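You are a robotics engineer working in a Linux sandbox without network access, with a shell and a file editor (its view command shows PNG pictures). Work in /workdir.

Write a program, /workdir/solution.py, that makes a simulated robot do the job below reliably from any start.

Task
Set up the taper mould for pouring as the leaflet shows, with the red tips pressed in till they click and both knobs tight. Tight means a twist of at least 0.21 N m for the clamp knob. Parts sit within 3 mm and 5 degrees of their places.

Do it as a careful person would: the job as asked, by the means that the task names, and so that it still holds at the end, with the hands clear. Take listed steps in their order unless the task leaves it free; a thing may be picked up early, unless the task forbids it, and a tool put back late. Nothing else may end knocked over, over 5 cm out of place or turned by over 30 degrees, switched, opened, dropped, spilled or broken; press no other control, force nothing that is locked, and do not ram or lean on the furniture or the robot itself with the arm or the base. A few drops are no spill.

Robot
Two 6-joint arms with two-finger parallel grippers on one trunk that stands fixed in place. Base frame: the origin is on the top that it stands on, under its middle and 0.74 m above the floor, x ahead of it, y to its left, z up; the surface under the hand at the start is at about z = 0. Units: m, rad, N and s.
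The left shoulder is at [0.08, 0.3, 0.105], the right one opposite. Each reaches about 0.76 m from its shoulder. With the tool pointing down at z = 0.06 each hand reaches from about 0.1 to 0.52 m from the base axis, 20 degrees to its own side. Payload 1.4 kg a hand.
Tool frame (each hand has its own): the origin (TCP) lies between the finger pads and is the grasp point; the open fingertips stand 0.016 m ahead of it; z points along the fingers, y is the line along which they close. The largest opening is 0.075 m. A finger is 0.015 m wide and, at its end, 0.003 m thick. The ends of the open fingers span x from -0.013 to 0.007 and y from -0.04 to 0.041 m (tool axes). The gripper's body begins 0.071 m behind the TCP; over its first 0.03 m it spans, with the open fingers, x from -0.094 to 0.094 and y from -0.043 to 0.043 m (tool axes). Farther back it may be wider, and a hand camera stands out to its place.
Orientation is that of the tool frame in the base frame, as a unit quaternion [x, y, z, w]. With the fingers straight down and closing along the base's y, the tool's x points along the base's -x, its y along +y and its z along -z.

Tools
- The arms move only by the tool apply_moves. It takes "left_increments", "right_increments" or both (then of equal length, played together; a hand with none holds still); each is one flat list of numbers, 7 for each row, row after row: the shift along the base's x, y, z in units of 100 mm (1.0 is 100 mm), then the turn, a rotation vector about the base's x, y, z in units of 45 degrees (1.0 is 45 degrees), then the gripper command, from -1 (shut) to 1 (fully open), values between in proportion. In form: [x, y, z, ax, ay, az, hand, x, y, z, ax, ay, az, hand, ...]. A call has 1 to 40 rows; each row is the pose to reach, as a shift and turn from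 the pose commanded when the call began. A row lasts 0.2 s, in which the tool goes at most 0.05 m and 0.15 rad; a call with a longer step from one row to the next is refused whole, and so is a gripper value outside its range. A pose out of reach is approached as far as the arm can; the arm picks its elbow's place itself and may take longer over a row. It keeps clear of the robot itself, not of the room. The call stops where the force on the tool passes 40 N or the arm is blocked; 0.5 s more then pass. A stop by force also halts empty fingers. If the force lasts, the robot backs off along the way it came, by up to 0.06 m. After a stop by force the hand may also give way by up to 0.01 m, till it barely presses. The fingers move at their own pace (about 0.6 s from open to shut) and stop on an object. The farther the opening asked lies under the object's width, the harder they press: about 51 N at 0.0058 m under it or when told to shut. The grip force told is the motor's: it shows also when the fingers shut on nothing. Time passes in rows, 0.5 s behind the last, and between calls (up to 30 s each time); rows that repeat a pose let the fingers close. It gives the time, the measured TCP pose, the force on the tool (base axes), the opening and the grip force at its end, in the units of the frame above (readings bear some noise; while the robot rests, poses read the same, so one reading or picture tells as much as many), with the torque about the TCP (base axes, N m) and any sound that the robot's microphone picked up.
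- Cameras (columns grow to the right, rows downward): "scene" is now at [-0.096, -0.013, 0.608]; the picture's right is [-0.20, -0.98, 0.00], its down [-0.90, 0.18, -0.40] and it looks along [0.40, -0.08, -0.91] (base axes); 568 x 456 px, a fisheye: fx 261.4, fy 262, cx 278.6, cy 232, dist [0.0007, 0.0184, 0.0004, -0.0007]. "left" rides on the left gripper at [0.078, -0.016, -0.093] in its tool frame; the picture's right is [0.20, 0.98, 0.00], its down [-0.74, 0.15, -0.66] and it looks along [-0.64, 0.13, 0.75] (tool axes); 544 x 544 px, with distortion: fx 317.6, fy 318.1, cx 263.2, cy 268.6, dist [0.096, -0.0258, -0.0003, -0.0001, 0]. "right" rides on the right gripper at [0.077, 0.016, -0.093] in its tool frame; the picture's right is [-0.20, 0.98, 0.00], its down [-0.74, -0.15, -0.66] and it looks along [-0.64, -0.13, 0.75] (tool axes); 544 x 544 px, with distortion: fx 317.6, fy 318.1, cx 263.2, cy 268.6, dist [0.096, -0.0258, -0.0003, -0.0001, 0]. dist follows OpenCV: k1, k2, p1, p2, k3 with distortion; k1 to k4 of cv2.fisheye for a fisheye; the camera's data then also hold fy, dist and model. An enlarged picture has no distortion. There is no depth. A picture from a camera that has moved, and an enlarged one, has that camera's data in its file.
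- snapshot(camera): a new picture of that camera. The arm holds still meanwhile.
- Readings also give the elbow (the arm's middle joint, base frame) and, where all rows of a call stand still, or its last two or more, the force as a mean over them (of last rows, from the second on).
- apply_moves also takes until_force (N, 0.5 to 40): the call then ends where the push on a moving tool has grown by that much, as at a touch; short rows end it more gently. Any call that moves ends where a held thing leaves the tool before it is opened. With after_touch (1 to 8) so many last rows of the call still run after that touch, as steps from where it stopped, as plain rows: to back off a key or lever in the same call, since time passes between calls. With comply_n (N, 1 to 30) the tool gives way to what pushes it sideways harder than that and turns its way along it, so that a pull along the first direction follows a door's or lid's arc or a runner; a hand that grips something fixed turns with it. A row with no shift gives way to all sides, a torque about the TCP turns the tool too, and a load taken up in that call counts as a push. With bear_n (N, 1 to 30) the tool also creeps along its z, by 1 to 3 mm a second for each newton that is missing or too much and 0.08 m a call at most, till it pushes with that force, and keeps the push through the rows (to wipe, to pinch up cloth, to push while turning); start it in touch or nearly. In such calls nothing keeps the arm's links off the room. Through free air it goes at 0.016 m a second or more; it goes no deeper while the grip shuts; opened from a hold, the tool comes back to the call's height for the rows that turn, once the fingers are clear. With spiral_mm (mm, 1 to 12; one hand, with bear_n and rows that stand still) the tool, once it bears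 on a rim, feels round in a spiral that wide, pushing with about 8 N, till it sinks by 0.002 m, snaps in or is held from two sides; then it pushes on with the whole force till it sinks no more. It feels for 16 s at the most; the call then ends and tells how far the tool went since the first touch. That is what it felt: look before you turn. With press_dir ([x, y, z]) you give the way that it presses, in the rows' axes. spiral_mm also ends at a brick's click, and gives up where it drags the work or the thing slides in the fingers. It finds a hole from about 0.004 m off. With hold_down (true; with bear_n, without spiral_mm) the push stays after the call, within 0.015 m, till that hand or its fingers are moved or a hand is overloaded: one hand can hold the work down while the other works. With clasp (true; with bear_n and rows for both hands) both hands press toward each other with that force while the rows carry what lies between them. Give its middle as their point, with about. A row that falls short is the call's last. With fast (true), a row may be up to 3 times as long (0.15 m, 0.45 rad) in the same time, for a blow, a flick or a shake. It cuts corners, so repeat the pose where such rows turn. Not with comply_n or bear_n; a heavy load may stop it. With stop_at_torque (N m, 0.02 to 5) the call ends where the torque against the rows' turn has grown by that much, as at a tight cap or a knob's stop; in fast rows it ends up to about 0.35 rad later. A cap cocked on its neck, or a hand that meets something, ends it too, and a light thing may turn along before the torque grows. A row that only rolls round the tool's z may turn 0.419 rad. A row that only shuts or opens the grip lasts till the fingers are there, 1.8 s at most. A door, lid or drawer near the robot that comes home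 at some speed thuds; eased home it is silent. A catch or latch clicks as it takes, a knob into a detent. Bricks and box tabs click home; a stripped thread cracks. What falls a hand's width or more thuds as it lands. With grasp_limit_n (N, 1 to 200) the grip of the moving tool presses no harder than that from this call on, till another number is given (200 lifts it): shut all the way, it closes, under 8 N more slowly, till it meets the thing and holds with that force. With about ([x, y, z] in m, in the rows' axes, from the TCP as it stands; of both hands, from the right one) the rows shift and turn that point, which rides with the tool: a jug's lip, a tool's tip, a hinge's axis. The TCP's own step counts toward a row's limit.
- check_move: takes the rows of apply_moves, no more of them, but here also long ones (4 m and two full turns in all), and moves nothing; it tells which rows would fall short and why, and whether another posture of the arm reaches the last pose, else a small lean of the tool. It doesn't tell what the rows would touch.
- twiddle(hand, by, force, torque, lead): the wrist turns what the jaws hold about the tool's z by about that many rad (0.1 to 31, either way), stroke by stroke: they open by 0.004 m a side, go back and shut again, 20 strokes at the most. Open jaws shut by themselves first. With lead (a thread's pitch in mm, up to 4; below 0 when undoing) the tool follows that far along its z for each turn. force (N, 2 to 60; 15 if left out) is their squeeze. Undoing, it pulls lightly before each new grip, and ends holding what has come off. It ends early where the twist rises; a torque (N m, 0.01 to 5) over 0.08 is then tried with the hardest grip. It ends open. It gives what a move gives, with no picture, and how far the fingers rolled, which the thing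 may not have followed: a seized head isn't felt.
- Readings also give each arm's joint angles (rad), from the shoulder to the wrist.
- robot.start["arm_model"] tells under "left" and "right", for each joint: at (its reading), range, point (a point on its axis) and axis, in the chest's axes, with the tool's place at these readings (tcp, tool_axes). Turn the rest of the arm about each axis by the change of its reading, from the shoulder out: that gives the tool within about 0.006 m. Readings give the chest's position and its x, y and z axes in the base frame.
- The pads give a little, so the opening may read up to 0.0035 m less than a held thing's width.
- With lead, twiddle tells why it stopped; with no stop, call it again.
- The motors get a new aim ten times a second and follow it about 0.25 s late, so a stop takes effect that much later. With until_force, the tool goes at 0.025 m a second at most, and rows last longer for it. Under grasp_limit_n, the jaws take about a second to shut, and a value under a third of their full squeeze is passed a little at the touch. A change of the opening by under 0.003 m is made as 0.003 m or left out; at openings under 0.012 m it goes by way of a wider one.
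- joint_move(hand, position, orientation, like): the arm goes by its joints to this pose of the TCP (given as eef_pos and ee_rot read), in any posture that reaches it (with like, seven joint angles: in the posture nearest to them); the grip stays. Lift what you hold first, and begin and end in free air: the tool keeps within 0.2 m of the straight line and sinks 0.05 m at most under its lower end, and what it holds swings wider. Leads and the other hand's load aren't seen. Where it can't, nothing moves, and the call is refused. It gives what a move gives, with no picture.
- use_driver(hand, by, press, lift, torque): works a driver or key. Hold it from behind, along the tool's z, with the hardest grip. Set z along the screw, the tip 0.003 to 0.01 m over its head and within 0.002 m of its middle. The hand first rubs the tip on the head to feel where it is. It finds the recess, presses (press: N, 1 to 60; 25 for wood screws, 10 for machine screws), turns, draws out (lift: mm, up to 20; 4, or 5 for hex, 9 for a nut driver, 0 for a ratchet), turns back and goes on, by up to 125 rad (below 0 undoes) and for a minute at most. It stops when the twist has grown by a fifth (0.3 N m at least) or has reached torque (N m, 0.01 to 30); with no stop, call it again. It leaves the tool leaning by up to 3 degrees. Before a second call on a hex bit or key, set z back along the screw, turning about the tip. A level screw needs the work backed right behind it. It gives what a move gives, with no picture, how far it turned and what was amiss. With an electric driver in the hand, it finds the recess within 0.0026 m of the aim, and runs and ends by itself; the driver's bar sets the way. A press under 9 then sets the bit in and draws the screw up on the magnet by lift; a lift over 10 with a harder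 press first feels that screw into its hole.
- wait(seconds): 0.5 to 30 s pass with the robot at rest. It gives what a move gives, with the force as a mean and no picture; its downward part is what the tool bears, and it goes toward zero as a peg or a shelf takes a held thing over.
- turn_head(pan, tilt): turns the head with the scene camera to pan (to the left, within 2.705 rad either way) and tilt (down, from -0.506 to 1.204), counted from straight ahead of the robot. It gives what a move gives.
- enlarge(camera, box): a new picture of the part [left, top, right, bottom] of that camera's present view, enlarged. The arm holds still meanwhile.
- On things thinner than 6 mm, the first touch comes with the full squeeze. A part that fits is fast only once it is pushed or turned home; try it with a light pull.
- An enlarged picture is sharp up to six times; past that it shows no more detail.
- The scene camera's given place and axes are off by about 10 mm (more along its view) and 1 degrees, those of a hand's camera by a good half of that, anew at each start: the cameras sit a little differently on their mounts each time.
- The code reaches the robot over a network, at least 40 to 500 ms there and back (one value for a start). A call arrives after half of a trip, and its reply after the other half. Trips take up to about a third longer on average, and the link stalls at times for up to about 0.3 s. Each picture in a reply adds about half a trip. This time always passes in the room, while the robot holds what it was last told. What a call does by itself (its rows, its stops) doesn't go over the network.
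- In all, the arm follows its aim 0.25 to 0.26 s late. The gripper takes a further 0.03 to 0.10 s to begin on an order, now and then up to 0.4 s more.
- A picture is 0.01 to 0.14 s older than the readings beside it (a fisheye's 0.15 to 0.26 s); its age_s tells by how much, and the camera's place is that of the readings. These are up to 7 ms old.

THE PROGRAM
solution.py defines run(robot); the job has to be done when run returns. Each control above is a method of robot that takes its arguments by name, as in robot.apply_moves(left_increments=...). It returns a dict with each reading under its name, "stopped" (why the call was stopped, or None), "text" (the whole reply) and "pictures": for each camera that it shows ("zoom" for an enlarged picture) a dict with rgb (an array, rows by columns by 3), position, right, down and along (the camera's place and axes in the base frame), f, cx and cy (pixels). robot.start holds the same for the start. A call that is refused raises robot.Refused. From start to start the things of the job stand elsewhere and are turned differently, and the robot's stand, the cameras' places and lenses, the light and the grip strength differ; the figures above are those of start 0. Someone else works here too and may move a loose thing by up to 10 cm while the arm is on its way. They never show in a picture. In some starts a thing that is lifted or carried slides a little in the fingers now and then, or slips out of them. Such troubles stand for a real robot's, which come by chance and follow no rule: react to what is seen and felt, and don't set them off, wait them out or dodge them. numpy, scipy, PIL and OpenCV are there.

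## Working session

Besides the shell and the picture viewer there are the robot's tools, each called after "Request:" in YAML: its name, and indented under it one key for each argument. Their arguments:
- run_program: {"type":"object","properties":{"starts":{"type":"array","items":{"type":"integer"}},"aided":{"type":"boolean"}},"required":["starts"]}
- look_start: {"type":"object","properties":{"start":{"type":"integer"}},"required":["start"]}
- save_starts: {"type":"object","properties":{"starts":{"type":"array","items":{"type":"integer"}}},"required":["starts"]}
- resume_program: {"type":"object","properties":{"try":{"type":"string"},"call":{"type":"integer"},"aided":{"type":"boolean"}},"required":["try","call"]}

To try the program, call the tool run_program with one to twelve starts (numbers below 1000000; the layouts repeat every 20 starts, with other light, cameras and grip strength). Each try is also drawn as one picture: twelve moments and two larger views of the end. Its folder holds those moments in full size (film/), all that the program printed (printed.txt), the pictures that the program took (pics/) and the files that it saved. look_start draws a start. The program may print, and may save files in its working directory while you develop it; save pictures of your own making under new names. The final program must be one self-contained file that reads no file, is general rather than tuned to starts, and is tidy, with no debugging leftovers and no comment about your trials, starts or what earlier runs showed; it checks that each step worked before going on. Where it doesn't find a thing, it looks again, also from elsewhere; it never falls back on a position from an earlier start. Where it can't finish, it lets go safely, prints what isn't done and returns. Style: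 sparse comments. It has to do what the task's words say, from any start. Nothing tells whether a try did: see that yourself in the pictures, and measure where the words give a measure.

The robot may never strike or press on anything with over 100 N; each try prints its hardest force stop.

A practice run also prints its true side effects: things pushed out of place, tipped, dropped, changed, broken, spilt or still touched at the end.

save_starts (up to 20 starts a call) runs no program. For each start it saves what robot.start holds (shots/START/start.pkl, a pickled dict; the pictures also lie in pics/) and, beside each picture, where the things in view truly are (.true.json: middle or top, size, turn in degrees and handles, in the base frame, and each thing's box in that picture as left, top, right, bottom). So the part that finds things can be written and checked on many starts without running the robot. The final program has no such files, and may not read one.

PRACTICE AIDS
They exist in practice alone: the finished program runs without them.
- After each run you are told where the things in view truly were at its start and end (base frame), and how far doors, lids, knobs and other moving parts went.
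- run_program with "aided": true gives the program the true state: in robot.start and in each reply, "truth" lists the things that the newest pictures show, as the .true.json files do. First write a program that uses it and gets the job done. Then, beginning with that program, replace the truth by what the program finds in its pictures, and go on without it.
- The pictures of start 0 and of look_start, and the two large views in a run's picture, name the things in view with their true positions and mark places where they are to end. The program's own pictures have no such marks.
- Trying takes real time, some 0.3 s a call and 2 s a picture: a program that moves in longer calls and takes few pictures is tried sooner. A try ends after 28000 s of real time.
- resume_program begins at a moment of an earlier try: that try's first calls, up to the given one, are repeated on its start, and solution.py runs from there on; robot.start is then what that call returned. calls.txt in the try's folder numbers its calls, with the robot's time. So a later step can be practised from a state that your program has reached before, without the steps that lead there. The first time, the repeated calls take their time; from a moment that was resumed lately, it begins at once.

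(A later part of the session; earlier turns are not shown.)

Request:
run_program:
  starts: [100,101,103,105,106,107,109,110,111,117,118,119]
  aided: true

```text
start 100: the program ran to its end; ended at 507 s after 804 calls; force stops 0; side effects: none; picture: runs/039_start100/film.png
truly, at the start (base frame, m): mould base middle [0.249, -0.202, 0.068], turned -90.0 degrees; mould tube middle [0.33, 0.218, 0.06], turned -93.0 degrees; mould tube middle [0.327, 0.17, 0.06], turned -93.0 degrees; mould tube middle [0.325, 0.123, 0.06], turned -93.0 degrees; wick pin middle [0.261, -0.5, 0.085], turned -87.0 degrees; mould tube middle [0.323, 0.075, 0.06], turned -93.0 degrees; wick pin middle [0.263, -0.545, 0.085], turned -87.0 degrees; mould tube middle [0.32, 0.027, 0.06], turned -93.0 degrees; wick pin middle [0.265, -0.589, 0.085], turned -87.0 degrees; tube brace middle [0.441, -0.369, 0.017], turned -86.0 degrees; pouring trough middle [0.432, 0.024, 0.014], turned -96.0 degrees; wick bridge middle [0.357, -0.219, 0.006], turned -91.0 degrees; mould tip middle [0.309, 0.338, 0.012], turned 142.0 degrees; mould tip middle [0.219, 0.109, 0.012], turned -159.0 degrees; mould tip middle [0.081, 0.119, 0.012], turned -46.0 degrees; mould tip middle [0.141, -0.113, 0.012], turned 107.0 degrees
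truly, at the end (base frame, m): mould base middle [0.249, -0.202, 0.068], turned -90.0 degrees; mould tube middle [0.33, 0.218, 0.06], turned -93.0 degrees; wick pin middle [0.256, -0.41, 0.085], turned -87.0 degrees; mould tube middle [0.327, 0.17, 0.06], turned -93.0 degrees; wick pin middle [0.259, -0.455, 0.085], turned -87.0 degrees; mould tube middle [0.325, 0.123, 0.06], turned -93.0 degrees; wick pin middle [0.261, -0.5, 0.085], turned -87.0 degrees; mould tube middle [0.323, 0.075, 0.06], turned -93.0 degrees; wick pin middle [0.263, -0.545, 0.085], turned -87.0 degrees; mould tube middle [0.32, 0.027, 0.06], turned -93.0 degrees; wick pin middle [0.265, -0.589, 0.085], turned -87.0 degrees; tube brace middle [0.441, -0.369, 0.017], turned -86.0 degrees; pouring trough middle [0.432, 0.024, 0.014], turned -96.0 degrees; wick bridge middle [0.357, -0.219, 0.006], turned -91.0 degrees; mould tip middle [0.25, -0.122, 0.021], turned 146.0 degrees; mould tip middle [0.249, -0.162, 0.02], turned -148.0 degrees
Looking again: the tip is not where it was
Looking again: there is no free way
Looking again: there is no free way
Looking again: there is no free way
Looking again: there is no free way
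Looking again: there is no free way
Looking again: there is no free way
Looking again: there is no free way
Looking again: there is no free way
Looking again: there is no free way
Looking again: there is no free way
Looking again: there is no free way
Stopped: too many troubles
Stopped: there is no free way
Not done: 5 x tip, 1 x brace, 5 x tube, 1 x trough, 2 x knob, 1 x bridge, 5 x pin still to be fitted.

start 101: the program ran to its end; ended at 1949 s after 1023 calls; force stops 0; side effects: none; picture: runs/039_start101/film.png
truly, at the start (base frame, m): mould base middle [0.336, -0.047, 0.068], turned -88.0 degrees; mould tube middle [0.327, 0.418, 0.06], turned -87.0 degrees; wick pin middle [0.379, -0.268, 0.085], turned -93.0 degrees; mould tube middle [0.33, 0.37, 0.06], turned -87.0 degrees; wick pin middle [0.382, -0.313, 0.085], turned -91.0 degrees; mould tube middle [0.332, 0.322, 0.06], turned -87.0 degrees; wick pin middle [0.381, -0.358, 0.085], turned -91.0 degrees; mould tube middle [0.335, 0.274, 0.06], turned -87.0 degrees; wick pin middle [0.38, -0.403, 0.085], turned -91.0 degrees; mould tube middle [0.338, 0.226, 0.06], turned -87.0 degrees; tube brace middle [0.463, -0.304, 0.017], turned -93.0 degrees; pouring trough middle [0.468, 0.168, 0.014], turned 87.0 degrees; wick bridge middle [0.408, -0.048, 0.006], turned -90.0 degrees; mould tip middle [0.208, 0.342, 0.012], turned 87.0 degrees; mould tip middle [0.118, 0.183, 0.012], turned 125.0 degrees; mould tip middle [0.222, -0.012, 0.012], turned 106.0 degrees
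truly, at the end (base frame, m): mould base middle [0.336, -0.047, 0.068], turned -88.0 degrees; mould tube middle [0.333, 0.033, 0.072], turned 153.0 degrees; wick pin middle [0.333, 0.033, 0.09], turned -23.0 degrees; mould tube middle [0.334, -0.007, 0.071], turned 133.0 degrees; wick pin middle [0.334, -0.007, 0.089], turned -2.0 degrees; mould tube middle [0.336, -0.047, 0.071], turned -117.0 degrees; wick pin middle [0.337, -0.047, 0.089], turned -1.0 degrees; mould tube middle [0.338, -0.087, 0.071], turned -117.0 degrees; wick pin middle [0.338, -0.087, 0.089], turned 18.0 degrees; mould tube middle [0.34, -0.127, 0.071], turned -76.0 degrees; wick pin middle [0.34, -0.128, 0.089], turned -13.0 degrees; tube brace middle [0.337, -0.047, 0.075], turned -88.0 degrees; pouring trough middle [0.337, -0.048, 0.129], turned 92.0 degrees; wick bridge middle [0.337, -0.047, 0.14], turned -87.0 degrees; mould tip middle [0.332, 0.033, 0.02], turned -32.0 degrees; mould tip middle [0.334, -0.007, 0.02], turned 73.0 degrees
Looking again: the bridge is not where it was
The mould is set up.

start 103: the program ran to its end; ended at 1604 s after 1056 calls; force stops 0; side effects: none; picture: runs/039_start103/film.png
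truly, at the start (base frame, m): mould base middle [0.349, 0.146, 0.068], turned -90.0 degrees; mould tube middle [0.332, 0.552, 0.06], turned -100.0 degrees; wick pin middle [0.401, -0.078, 0.085], turned -92.0 degrees; mould tube middle [0.324, 0.505, 0.06], turned -100.0 degrees; wick pin middle [0.399, -0.123, 0.085], turned -92.0 degrees; wick pin middle [0.397, -0.168, 0.085], turned -92.0 degrees; mould tube middle [0.308, 0.41, 0.06], turned -100.0 degrees; wick pin middle [0.395, -0.213, 0.085], turned -92.0 degrees; mould tube middle [0.3, 0.363, 0.06], turned -100.0 degrees; wick pin middle [0.394, -0.258, 0.085], turned -92.0 degrees; tube brace middle [0.478, -0.033, 0.017], turned -90.0 degrees; pouring trough middle [0.464, 0.33, 0.014], turned -85.0 degrees; wick bridge middle [0.244, 0.14, 0.006], turned -96.0 degrees; mould tip middle [0.102, 0.519, 0.012], turned -139.0 degrees; mould tip middle [0.19, 0.566, 0.012], turned -77.0 degrees; mould tip middle [0.234, 0.335, 0.012], turned -24.0 degrees
truly, at the end (base frame, m): mould base middle [0.348, 0.146, 0.068], turned -89.0 degrees; mould tube middle [0.348, 0.226, 0.072], turned -179.0 degrees; wick pin middle [0.348, 0.226, 0.09], turned -82.0 degrees; mould tube middle [0.348, 0.186, 0.071], turned 121.0 degrees; wick pin middle [0.349, 0.186, 0.089], turned -43.0 degrees; mould tube middle [0.348, 0.147, 0.071], turned 111.0 degrees; wick pin middle [0.349, 0.147, 0.089], turned -23.0 degrees; mould tube middle [0.349, 0.106, 0.071], turned 111.0 degrees; wick pin middle [0.349, 0.106, 0.089], turned -3.0 degrees; mould tube middle [0.349, 0.066, 0.071], turned 161.0 degrees; wick pin middle [0.349, 0.067, 0.089], turned -21.0 degrees; tube brace middle [0.349, 0.146, 0.075], turned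 -89.0 degrees; pouring trough middle [0.349, 0.146, 0.129], turned -89.0 degrees; wick bridge middle [0.348, 0.146, 0.14], turned -89.0 degrees; mould tip middle [0.348, 0.146, 0.019], turned 50.0 degrees; mould tip middle [0.348, 0.226, 0.02], turned -41.0 degrees
The mould is set up.

start 105: the program ran to its end; ended at 1870 s after 1378 calls; force stops 0; side effects: none; picture: runs/039_start105/film.png
truly, at the start (base frame, m): mould base middle [0.267, -0.19, 0.068], turned -88.0 degrees; mould tube middle [0.345, 0.236, 0.06], turned -103.0 degrees; mould tube middle [0.334, 0.189, 0.06], turned -103.0 degrees; mould tube middle [0.323, 0.142, 0.06], turned -103.0 degrees; mould tube middle [0.312, 0.095, 0.06], turned -103.0 degrees; mould tube middle [0.302, 0.049, 0.06], turned -103.0 degrees; wick pin middle [0.259, -0.59, 0.085], turned -120.0 degrees; tube brace middle [0.439, -0.377, 0.017], turned -90.0 degrees; pouring trough middle [0.445, -0.022, 0.014], turned -92.0 degrees; wick bridge middle [0.348, -0.261, 0.006], turned -94.0 degrees; mould tip middle [0.531, 0.063, 0.012], turned -54.0 degrees; mould tip middle [0.081, -0.12, 0.012], turned -179.0 degrees; mould tip middle [0.172, 0.13, 0.012], turned -75.0 degrees; mould tip middle [0.183, -0.185, 0.012], turned 108.0 degrees; mould tip middle [0.169, -0.275, 0.012], turned 167.0 degrees; clamp knob middle [0.089, -0.574, 0.013], turned 72.0 degrees
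truly, at the end (base frame, m): mould base middle [0.266, -0.191, 0.068], turned -89.0 degrees; mould tube middle [0.264, -0.111, 0.072], turned -113.0 degrees; wick pin middle [0.264, -0.11, 0.09], turned -31.0 degrees; mould tube middle [0.265, -0.151, 0.072], turned -113.0 degrees; wick pin middle [0.266, -0.15, 0.09], turned -22.0 degrees; mould tube middle [0.265, -0.191, 0.071], turned -93.0 degrees; wick pin middle [0.267, -0.189, 0.089], turned -11.0 degrees; mould tube middle [0.267, -0.231, 0.071], turned -93.0 degrees; wick pin middle [0.268, -0.229, 0.089], turned -22.0 degrees; mould tube middle [0.267, -0.271, 0.071], turned -93.0 degrees; wick pin middle [0.269, -0.269, 0.089], turned -21.0 degrees; tube brace middle [0.266, -0.191, 0.075], turned 91.0 degrees; pouring trough middle [0.266, -0.191, 0.129], turned -89.0 degrees; wick bridge middle [0.267, -0.19, 0.14], turned -89.0 degrees; mould tip middle [0.264, -0.111, 0.02], turned -49.0 degrees; mould tip middle [0.265, -0.151, 0.02], turned -114.0 degrees
Looking again: the tip is not where it was
The mould is set up.

start 106: the program ran to its end; ended at 1796 s after 1161 calls; force stops 0; side effects: none; picture: runs/039_start106/film.png
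truly, at the start (base frame, m): mould base middle [0.303, -0.053, 0.068], turned -93.0 degrees; mould tube middle [0.394, 0.386, 0.06], turned -90.0 degrees; wick pin middle [0.33, -0.275, 0.085], turned -79.0 degrees; mould tube middle [0.394, 0.338, 0.06], turned -90.0 degrees; wick pin middle [0.339, -0.319, 0.085], turned -79.0 degrees; mould tube middle [0.394, 0.29, 0.06], turned -90.0 degrees; wick pin middle [0.347, -0.363, 0.085], turned -79.0 degrees; mould tube middle [0.394, 0.242, 0.06], turned -90.0 degrees; wick pin middle [0.355, -0.408, 0.085], turned -79.0 degrees; mould tube middle [0.394, 0.194, 0.06], turned -90.0 degrees; tube brace middle [0.501, -0.26, 0.017], turned -89.0 degrees; pouring trough middle [0.476, 0.134, 0.014], turned -95.0 degrees; wick bridge middle [0.408, -0.083, 0.006], turned -91.0 degrees; mould tip middle [0.084, 0.166, 0.012], turned -43.0 degrees; mould tip middle [0.387, 0.123, 0.012], turned -173.0 degrees; mould tip middle [0.363, 0.456, 0.012], turned -163.0 degrees
truly, at the end (base frame, m): mould base middle [0.304, -0.052, 0.068], turned -93.0 degrees; mould tube middle [0.308, 0.028, 0.072], turned 160.0 degrees; wick pin middle [0.309, 0.029, 0.09], turned -10.0 degrees; mould tube middle [0.306, -0.012, 0.071], turned -119.0 degrees; wick pin middle [0.307, -0.011, 0.089], turned 1.0 degrees; mould tube middle [0.304, -0.052, 0.071], turned -119.0 degrees; wick pin middle [0.305, -0.051, 0.089], turned 10.0 degrees; mould tube middle [0.302, -0.091, 0.071], turned -119.0 degrees; wick pin middle [0.303, -0.091, 0.089], turned 10.0 degrees; mould tube middle [0.3, -0.131, 0.071], turned -29.0 degrees; wick pin middle [0.301, -0.131, 0.089], turned 9.0 degrees; tube brace middle [0.304, -0.051, 0.075],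 turned -93.0 degrees; pouring trough middle [0.305, -0.052, 0.129], turned -93.0 degrees; wick bridge middle [0.305, -0.051, 0.14], turned -93.0 degrees; mould tip middle [0.3, -0.132, 0.019], turned 38.0 degrees; mould tip middle [0.304, -0.052, 0.019], turned 154.0 degrees
Looking again: the hand is stopped short of the tip
The mould is set up.

start 107: the program ran to its end; ended at 1586 s after 1021 calls; force stops 0; side effects: none; picture: runs/039_start107/film.png
truly, at the start (base frame, m): mould base middle [0.263, 0.041, 0.068], turned -93.0 degrees; mould tube middle [0.377, 0.32, 0.06], turned -93.0 degrees; wick pin middle [0.399, -0.257, 0.085], turned -104.0 degrees; mould tube middle [0.375, 0.272, 0.06], turned -93.0 degrees; wick pin middle [0.388, -0.3, 0.085], turned -104.0 degrees; mould tube middle [0.373, 0.224, 0.06], turned -93.0 degrees; wick pin middle [0.377, -0.344, 0.085], turned -104.0 degrees; mould tube middle [0.371, 0.177, 0.06], turned -93.0 degrees; mould tube middle [0.368, 0.129, 0.06], turned -93.0 degrees; wick pin middle [0.355, -0.431, 0.085], turned -104.0 degrees; tube brace middle [0.479, -0.196, 0.017], turned -91.0 degrees; pouring trough middle [0.47, 0.158, 0.014], turned -90.0 degrees; wick bridge middle [0.387, -0.045, 0.006], turned -84.0 degrees; mould tip middle [0.266, 0.329, 0.012], turned -59.0 degrees; mould tip middle [0.117, 0.122, 0.012], turned -25.0 degrees; mould tip middle [0.521, 0.368, 0.012], turned 7.0 degrees
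truly, at the end (base frame, m): mould base middle [0.263, 0.041, 0.068], turned -93.0 degrees; mould tube middle [0.266, 0.121, 0.072], turned 177.0 degrees; wick pin middle [0.266, 0.122, 0.09], turned -114.0 degrees; mould tube middle [0.264, 0.081, 0.071], turned -123.0 degrees; wick pin middle [0.264, 0.081, 0.089], turned -5.0 degrees; mould tube middle [0.262, 0.041, 0.071], turned -102.0 degrees; wick pin middle [0.262, 0.042, 0.089], turned -5.0 degrees; mould tube middle [0.26, 0.001, 0.071], turned -102.0 degrees; wick pin middle [0.26, 0.002, 0.089], turned 5.0 degrees; mould tube middle [0.258, -0.039, 0.071], turned -162.0 degrees; wick pin middle [0.258, -0.038, 0.089], turned 4.0 degrees; tube brace middle [0.263, 0.041, 0.075], turned -93.0 degrees; pouring trough middle [0.263, 0.041, 0.129], turned -93.0 degrees; wick bridge middle [0.262, 0.042, 0.14], turned -93.0 degrees; mould tip middle [0.265, 0.081, 0.02], turned 178.0 degrees; mould tip middle [0.261, 0.001, 0.019], turned -85.0 degrees
The mould is set up.

start 109: the program ran to its end; ended at 1684 s after 934 calls; force stops 0; side effects: none; picture: runs/039_start109/film.png
truly, at the start (base frame, m): mould base middle [0.301, -0.042, 0.068], turned 91.0 degrees; mould tube middle [0.401, 0.395, 0.06], turned -91.0 degrees; wick pin middle [0.318, -0.338, 0.085], turned -68.0 degrees; mould tube middle [0.4, 0.347, 0.06], turned -91.0 degrees; wick pin middle [0.335, -0.379, 0.085], turned -68.0 degrees; mould tube middle [0.399, 0.299, 0.06], turned -91.0 degrees; mould tube middle [0.398, 0.251, 0.06], turned -91.0 degrees; mould tube middle [0.396, 0.203, 0.06], turned -91.0 degrees; tube brace middle [0.482, -0.239, 0.017], turned -89.0 degrees; pouring trough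 middle [0.473, 0.153, 0.014], turned -91.0 degrees; wick bridge middle [0.404, 0.046, 0.006], turned -92.0 degrees; mould tip middle [0.168, 0.23, 0.012], turned 93.0 degrees; mould tip middle [0.316, 0.353, 0.012], turned 118.0 degrees; mould tip middle [0.234, 0.303, 0.012], turned 87.0 degrees; mould tip middle [0.311, 0.411, 0.012], turned -33.0 degrees; mould tip middle [0.287, 0.188, 0.012], turned 35.0 degrees
truly, at the end (base frame, m): mould base middle [0.301, -0.042, 0.068], turned 91.0 degrees; mould tube middle [0.3, 0.038, 0.072], turned 159.0 degrees; wick pin middle [0.3, 0.039, 0.09], turned 41.0 degrees; mould tube middle [0.3, -0.002, 0.072], turned 129.0 degrees; wick pin middle [0.301, -0.001, 0.09], turned 22.0 degrees; mould tube middle [0.301, -0.042, 0.072], turned -111.0 degrees; wick pin middle [0.302, -0.041, 0.09], turned 21.0 degrees; mould tube middle [0.301, -0.082, 0.071], turned -121.0 degrees; wick pin middle [0.302, -0.081, 0.089], turned 22.0 degrees; mould tube middle [0.302, -0.122, 0.071], turned -161.0 degrees; wick pin middle [0.304, -0.121, 0.089], turned 12.0 degrees; tube brace middle [0.301, -0.042, 0.075], turned -89.0 degrees; pouring trough middle [0.301, -0.042, 0.129], turned -89.0 degrees; wick bridge middle [0.302, -0.041, 0.14], turned -89.0 degrees; mould tip middle [0.301, -0.082, 0.019], turned 153.0 degrees; mould tip middle [0.3, -0.002, 0.02], turned -42.0 degrees
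The mould is set up.

start 110: the program ran to its end; ended at 2231 s after 1714 calls; force stops 1, the hardest at 40 N; side effects: none; picture: runs/039_start110/film.png
truly, at the start (base frame, m): mould base middle [0.256, 0.258, 0.068], turned -84.0 degrees; mould tube middle [0.278, 0.673, 0.06], turned -90.0 degrees; wick pin middle [0.192, 0.02, 0.085], turned -86.0 degrees; mould tube middle [0.278, 0.625, 0.06], turned -90.0 degrees; wick pin middle [0.195, -0.025, 0.085], turned -86.0 degrees; mould tube middle [0.278, 0.577, 0.06], turned -90.0 degrees; wick pin middle [0.198, -0.07, 0.085], turned -86.0 degrees; mould tube middle [0.278, 0.529, 0.06], turned -90.0 degrees; wick pin middle [0.201, -0.114, 0.085], turned -86.0 degrees; mould tube middle [0.278, 0.481, 0.06], turned -90.0 degrees; wick pin middle [0.204, -0.159, 0.085], turned -86.0 degrees; tube brace middle [0.375, 0.071, 0.017], turned -91.0 degrees; pouring trough middle [0.381, 0.444, 0.014], turned -93.0 degrees; wick bridge middle [-0.026, 0.352, 0.006], turned 94.0 degrees; mould tip middle [0.178, 0.544, 0.012], turned 121.0 degrees; mould tip middle [0.113, 0.722, 0.012], turned -77.0 degrees
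truly, at the end (base frame, m): mould base middle [0.256, 0.258, 0.068], turned -84.0 degrees; mould tube middle [0.248, 0.338, 0.072], turned -111.0 degrees; wick pin middle [0.247, 0.336, 0.09], turned 5.0 degrees; mould tube middle [0.252, 0.298, 0.072], turned 130.0 degrees; wick pin middle [0.251, 0.297, 0.09], turned -6.0 degrees; mould tube middle [0.256, 0.258, 0.071], turned 120.0 degrees; wick pin middle [0.331, -0.068, 0.005], turned -105.0 degrees; mould tube middle [0.26, 0.219, 0.071], turned 120.0 degrees; wick pin middle [0.196, -0.116, 0.085], turned -109.0 degrees; mould tube middle [0.264, 0.179, 0.071], turned 150.0 degrees; wick pin middle [0.2, -0.162, 0.085], turned -86.0 degrees; tube brace middle [0.256, 0.258, 0.075], turned -84.0 degrees; pouring trough middle [0.256, 0.258, 0.129], turned 96.0 degrees; wick bridge middle [0.256, 0.257, 0.14], turned -84.0 degrees; mould tip middle [0.26, 0.218, 0.019], turned -30.0 degrees; mould tip middle [0.248, 0.338, 0.02], turned 143.0 degrees
Looking again: the tip is not right down
Looking again: the pin doesn't go in
Looking again: the pin doesn't go in
Looking again: the pin block is not where it was
Looking again: the pin block is not where it was
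Looking again: the pin block is not where it was
Looking again: the pin block is not where it was
Looking again: the pin block is not where it was
Looking again: the pin block is not where it was
Stopped: too many troubles
Not done: 5 x pin still to be fitted.

start 111: the program ran to its end; ended at 1716 s after 1094 calls; force stops 0; side effects: none; picture: runs/039_start111/film.png
truly, at the start (base frame, m): mould base middle [0.288, -0.03, 0.068], turned -90.0 degrees; mould tube middle [0.337, 0.373, 0.06], turned -88.0 degrees; wick pin middle [0.189, -0.315, 0.085], turned -58.0 degrees; mould tube middle [0.338, 0.325, 0.06], turned -88.0 degrees; wick pin middle [0.213, -0.353, 0.085], turned -58.0 degrees; mould tube middle [0.34, 0.277, 0.06], turned -88.0 degrees; wick pin middle [0.237, -0.391, 0.085], turned -58.0 degrees; mould tube middle [0.341, 0.229, 0.06], turned -88.0 degrees; wick pin middle [0.26, -0.429, 0.085], turned -58.0 degrees; mould tube middle [0.342, 0.181, 0.06], turned -88.0 degrees; wick pin middle [0.284, -0.468, 0.085], turned -58.0 degrees; tube brace middle [0.437, -0.194, 0.017], turned -97.0 degrees; pouring trough middle [0.435, 0.192, 0.014], turned -88.0 degrees; wick bridge middle [0.358, -0.067, 0.006], turned -89.0 degrees; mould tip middle [0.207, 0.193, 0.012], turned 152.0 degrees; mould tip middle [0.261, 0.293, 0.012], turned 169.0 degrees
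truly, at the end (base frame, m): mould base middle [0.288, -0.03, 0.068], turned -90.0 degrees; mould tube middle [0.288, 0.05, 0.072], turned 162.0 degrees; wick pin middle [0.289, 0.05, 0.09], turned -58.0 degrees; mould tube middle [0.288, 0.01, 0.071], turned 132.0 degrees; wick pin middle [0.289, 0.011, 0.089], turned 43.0 degrees; mould tube middle [0.287, -0.03, 0.071], turned -118.0 degrees; wick pin middle [0.289, -0.029, 0.089], turned 69.0 degrees; mould tube middle [0.287, -0.07, 0.071], turned -118.0 degrees; wick pin middle [0.288, -0.069, 0.089], turned 70.0 degrees; mould tube middle [0.287, -0.11, 0.071], turned -49.0 degrees; wick pin middle [0.288, -0.109, 0.089], turned 31.0 degrees; tube brace middle [0.287, -0.03, 0.075], turned -90.0 degrees; pouring trough middle [0.288, -0.03, 0.129], turned -90.0 degrees; wick bridge middle [0.289, -0.029, 0.14], turned -90.0 degrees; mould tip middle [0.288, -0.03, 0.019], turned 61.0 degrees; mould tip middle [0.288, 0.01, 0.02], turned -173.0 degrees
The mould is set up.

start 117: the program ran to its end; ended at 1646 s after 1178 calls; force stops 0; side effects: none; picture: runs/039_start117/film.png
truly, at the start (base frame, m): mould base middle [0.21, 0.078, 0.068], turned 109.0 degrees; mould tube middle [0.366, 0.427, 0.06], turned -92.0 degrees; wick pin middle [0.4, -0.197, 0.085], turned -70.0 degrees; mould tube middle [0.364, 0.379, 0.06], turned -92.0 degrees; wick pin middle [0.399, -0.243, 0.085], turned -108.0 degrees; mould tube middle [0.362, 0.331, 0.06], turned -92.0 degrees; wick pin middle [0.403, -0.288, 0.085], turned -89.0 degrees; mould tube middle [0.36, 0.283, 0.06], turned -92.0 degrees; wick pin middle [0.403, -0.333, 0.085], turned -89.0 degrees; mould tube middle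 [0.358, 0.235, 0.06], turned -92.0 degrees; wick pin middle [0.403, -0.38, 0.085], turned -89.0 degrees; tube brace middle [0.485, -0.163, 0.017], turned -94.0 degrees; pouring trough middle [0.469, 0.331, 0.014], turned 89.0 degrees; wick bridge middle [0.385, 0.005, 0.006], turned -104.0 degrees; mould tip middle [0.245, 0.577, 0.012], turned 40.0 degrees; mould tip middle [0.294, 0.355, 0.012], turned 15.0 degrees
truly, at the end (base frame, m): mould base middle [0.209, 0.079, 0.068], turned 109.0 degrees; mould tube middle [0.183, 0.154, 0.072], turned -173.0 degrees; wick pin middle [0.401, -0.199, 0.085], turned -70.0 degrees; mould tube middle [0.196, 0.117, 0.072], turned 159.0 degrees; wick pin middle [0.184, 0.154, 0.09], turned -38.0 degrees; mould tube middle [0.209, 0.079, 0.071], turned 138.0 degrees; wick pin middle [0.403, -0.288, 0.085], turned -89.0 degrees; mould tube middle [0.222, 0.041, 0.071], turned 147.0 degrees; wick pin middle [0.403, -0.333, 0.085], turned -89.0 degrees; mould tube middle [0.235, 0.003, 0.071], turned -142.0 degrees; wick pin middle [0.403, -0.38, 0.085], turned -89.0 degrees; tube brace middle [0.209, 0.079, 0.075], turned -71.0 degrees; pouring trough middle [0.21, 0.079, 0.129], turned -71.0 degrees; wick bridge middle [0.21, 0.079, 0.14], turned -71.0 degrees; mould tip middle [0.235, 0.004, 0.019], turned -75.0 degrees; mould tip middle [0.209, 0.079, 0.02], turned -141.0 degrees
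Looking again: the tip is not where it was
Looking again: the pin is not where it was
Looking again: the pin is not where it was
Looking again: the pin is not where it was
Looking again: the pin is not where it was
Looking again: the pin is not where it was
Looking again: the pin is not where it was
Looking again: the pin is not where it was
Looking again: the pin is not where it was
Stopped: too many troubles
Not done: 5 x pin still to be fitted.

start 118: the program ran to its end; ended at 1675 s after 1106 calls; force stops 0; side effects: none; picture: runs/039_start118/film.png
truly, at the start (base frame, m): mould base middle [0.197, 0.136, 0.068], turned 90.0 degrees; mould tube middle [0.288, 0.537, 0.06], turned -93.0 degrees; wick pin middle [0.29, -0.059, 0.085], turned -83.0 degrees; wick pin middle [0.294, -0.103, 0.085], turned -81.0 degrees; wick pin middle [0.295, -0.151, 0.085], turned -73.0 degrees; wick pin middle [0.301, -0.193, 0.085], turned -63.0 degrees; mould tube middle [0.278, 0.346, 0.06], turned -93.0 degrees; wick pin middle [0.305, -0.241, 0.085], turned -76.0 degrees; tube brace middle [0.395, -0.032, 0.017], turned -90.0 degrees; pouring trough middle [0.396, 0.374, 0.014], turned -92.0 degrees; wick bridge middle [0.278, 0.129, 0.006], turned -87.0 degrees; mould tip middle [0.0, 0.198, 0.012], turned 78.0 degrees; mould tip middle [0.203, 0.611, 0.012], turned 90.0 degrees; mould tip middle [-0.009, 0.49, 0.012], turned 126.0 degrees; mould tip middle [0.191, 0.518, 0.012], turned -153.0 degrees; clamp knob middle [0.091, 0.132, 0.013], turned -112.0 degrees
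truly, at the end (base frame, m): mould base middle [0.197, 0.136, 0.068], turned 90.0 degrees; mould tube middle [0.197, 0.216, 0.071], turned -173.0 degrees; wick pin middle [0.196, 0.216, 0.089], turned 19.0 degrees; mould tube middle [0.197, 0.176, 0.071], turned 98.0 degrees; wick pin middle [0.197, 0.177, 0.089], turned -11.0 degrees; mould tube middle [0.197, 0.136, 0.071], turned 98.0 degrees; wick pin middle [0.197, 0.137, 0.089], turned -4.0 degrees; mould tube middle [0.197, 0.096, 0.071], turned 107.0 degrees; wick pin middle [0.196, 0.097, 0.089], turned -1.0 degrees; mould tube middle [0.196, 0.056, 0.071], turned 137.0 degrees; wick pin middle [0.196, 0.057, 0.089], turned 2.0 degrees; tube brace middle [0.197, 0.136, 0.075], turned -90.0 degrees; pouring trough middle [0.197, 0.136, 0.129], turned 90.0 degrees; wick bridge middle [0.196, 0.136, 0.14], turned -90.0 degrees; mould tip middle [0.196, 0.096, 0.019], turned 167.0 degrees; mould tip middle [0.197, 0.216, 0.02], turned 70.0 degrees
Looking again: the tip is not where it was
The mould is set up.

start 119: the program ran to its end; ended at 603 s after 400 calls; force stops 0; side effects: none; picture: runs/039_start119/film.png
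truly, at the start (base frame, m): mould base middle [0.323, 0.267, 0.068], turned -87.0 degrees; mould tube middle [0.378, 0.685, 0.06], turned -88.0 degrees; wick pin middle [0.341, 0.001, 0.085], turned -123.0 degrees; wick pin middle [0.317, -0.036, 0.085], turned -123.0 degrees; wick pin middle [0.292, -0.074, 0.085], turned -123.0 degrees; wick pin middle [0.268, -0.112, 0.085], turned -123.0 degrees; wick pin middle [0.243, -0.15, 0.085], turned -123.0 degrees; tube brace middle [0.475, 0.097, 0.017], turned -86.0 degrees; pouring trough middle [0.472, 0.445, 0.014], turned -87.0 degrees; wick bridge middle [0.407, 0.203, 0.006], turned -92.0 degrees; mould tip middle [0.247, 0.764, 0.012], turned -172.0 degrees; mould tip middle [0.109, 0.656, 0.012], turned 1.0 degrees; mould tip middle [0.264, 0.642, 0.012], turned -135.0 degrees; mould tip middle [0.051, 0.475, 0.012], turned -86.0 degrees; clamp knob middle [0.176, 0.251, 0.013], turned 23.0 degrees; clamp knob middle [0.125, 0.098, 0.013], turned 94.0 degrees
truly, at the end (base frame, m): mould base middle [0.323, 0.267, 0.068], turned -87.0 degrees; mould tube middle [0.378, 0.685, 0.06], turned -88.0 degrees; wick pin middle [0.341, 0.001, 0.085], turned -123.0 degrees; mould tube middle [0.379, 0.637, 0.06], turned -88.0 degrees; wick pin middle [0.317, -0.036, 0.085], turned -123.0 degrees; mould tube middle [0.381, 0.589, 0.06], turned -88.0 degrees; wick pin middle [0.292, -0.074, 0.085], turned -123.0 degrees; mould tube middle [0.382, 0.541, 0.06], turned -88.0 degrees; wick pin middle [0.268, -0.112, 0.085], turned -123.0 degrees; mould tube middle [0.384, 0.493, 0.06], turned -88.0 degrees; wick pin middle [0.243, -0.15, 0.085], turned -123.0 degrees; tube brace middle [0.475, 0.097, 0.017],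 turned -86.0 degrees; pouring trough middle [0.472, 0.445, 0.014], turned -87.0 degrees; wick bridge middle [0.407, 0.203, 0.006], turned -92.0 degrees; mould tip middle [0.319, 0.347, 0.02], turned -148.0 degrees; mould tip middle [0.321, 0.307, 0.02], turned -139.0 degrees
Looking again: no brace is found
Looking again: no brace is found
Stopped: a brace could not be fitted
Not done: 1 x brace, 5 x tube, 1 x trough, 2 x knob, 1 x bridge, 5 x pin still to be fitted.
```

```bash
cd /workdir && cp -r src src_039run 2>/dev/null; for s in 100 110 117 119; do echo == $s; grep -n "TROUBLE\|STOPPED" runs/039_start$s/notes.txt | cut -c1-200 | head -14; done
```

```text
== 100
172:[194 194s] !!!! TROUBLE the tip is not where it was
307:[353 294s] !!!! TROUBLE there is no free way
324:[425 294s] !!!! TROUBLE there is no free way
337:[488 294s] !!!! TROUBLE there is no free way
350:[550 294s] !!!! TROUBLE there is no free way
363:[616 294s] !!!! TROUBLE there is no free way
376:[673 294s] !!!! TROUBLE there is no free way
389:[732 294s] !!!! TROUBLE there is no free way
435:[797 481s] !!!! TROUBLE there is no free way
437:[797 481s] !!!! TROUBLE there is no free way
439:[797 481s] !!!! TROUBLE there is no free way
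441:[797 481s] !!!! TROUBLE there is no free way
442:[797 481s] !!!! STOPPED too many troubles
448:[804 507s] !!!! STOPPED there is no free way
== 110
146:[100 141s] STOPPED left ['stops so far: 1, the hardest at 40 N', 'stopped in row 3 (left hand): the force on the tool passed its limit at 40 N (the readings are from after the stop); the commanded
201:[149 188s] !!!! TROUBLE the tip is not right down
982:[890 1326s] STOPPED left ['stops so far: 1, the hardest at 40 N', 'stopped in row 18 (left hand): the torque grew by the amount asked; the commanded pose is now the measured one']
1006:[913 1356s] STOPPED left ['stops so far: 1, the hardest at 40 N', 'stopped in row 4 (left hand): the torque grew by the amount asked; the commanded pose is now the measured one']
1077:[989 1435s] STOPPED left ['stops so far: 1, the hardest at 40 N', 'stopped in row 3 (left hand): the torque grew by the amount asked; the commanded pose is now the measured one']
1322:[1170 1651s] !!!! TROUBLE the pin doesn't go in
1394:[1224 1699s] !!!! TROUBLE the pin doesn't go in
1425:[1246 1726s] !!!! TROUBLE the pin block is not where it was
1530:[1333 1816s] !!!! TROUBLE the pin block is not where it was
1637:[1421 1913s] !!!! TROUBLE the pin block is not where it was
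1740:[1508 2002s] !!!! TROUBLE the pin block is not where it was
1875:[1612 2116s] !!!! TROUBLE the pin block is not where it was
1985:[1708 2225s] !!!! TROUBLE the pin block is not where it was
1992:[1713 2230s] !!!! STOPPED too many troubles
== 117
140:[107 144s] !!!! TROUBLE the tip is not where it was
900:[741 1207s] STOPPED left ['stopped in row 5 (left hand): the torque grew by the amount asked; the commanded pose is now the measured one']
911:[754 1233s] STOPPED left ['stopped in row 4 (left hand): the torque grew by the amount asked; the commanded pose is now the measured one']
917:[762 1242s] STOPPED left ['stopped in row 5 (left hand): the torque grew by the amount asked; the commanded pose is now the measured one']
923:[770 1252s] STOPPED left ['stopped in row 5 (left hand): the torque grew by the amount asked; the commanded pose is now the measured one']
929:[778 1261s] STOPPED left ['stopped in row 5 (left hand): the torque grew by the amount asked; the commanded pose is now the measured one']
938:[788 1271s] STOPPED left ['stopped in row 5 (left hand): the torque grew by the amount asked; the commanded pose is now the measured one']
944:[796 1280s] STOPPED left ['stopped in row 4 (left hand): the torque grew by the amount asked; the commanded pose is now the measured one']
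950:[804 1290s] STOPPED left ['stopped in row 4 (left hand): the torque grew by the amount asked; the commanded pose is now the measured one']
956:[812 1299s] STOPPED left ['stopped in row 5 (left hand): the torque grew by the amount asked; the commanded pose is now the measured one']
962:[820 1308s] STOPPED left ['stopped in row 4 (left hand): the torque grew by the amount asked; the commanded pose is now the measured one']
971:[830 1318s] STOPPED left ['stopped in row 4 (left hand): the torque grew by the amount asked; the commanded pose is now the measured one']
977:[838 1327s] STOPPED left ['stopped in row 4 (left hand): the torque grew by the amount asked; the commanded pose is now the measured one']
994:[854 1350s] STOPPED left ['stopped in row 4 (left hand): the torque grew by the amount asked; the commanded pose is now the measured one']
== 119
332:[329 481s] !!!! TROUBLE no brace is found
359:[391 595s] !!!! TROUBLE no brace is found
368:[399 602s] !!!! STOPPED a brace could not be fitted
```

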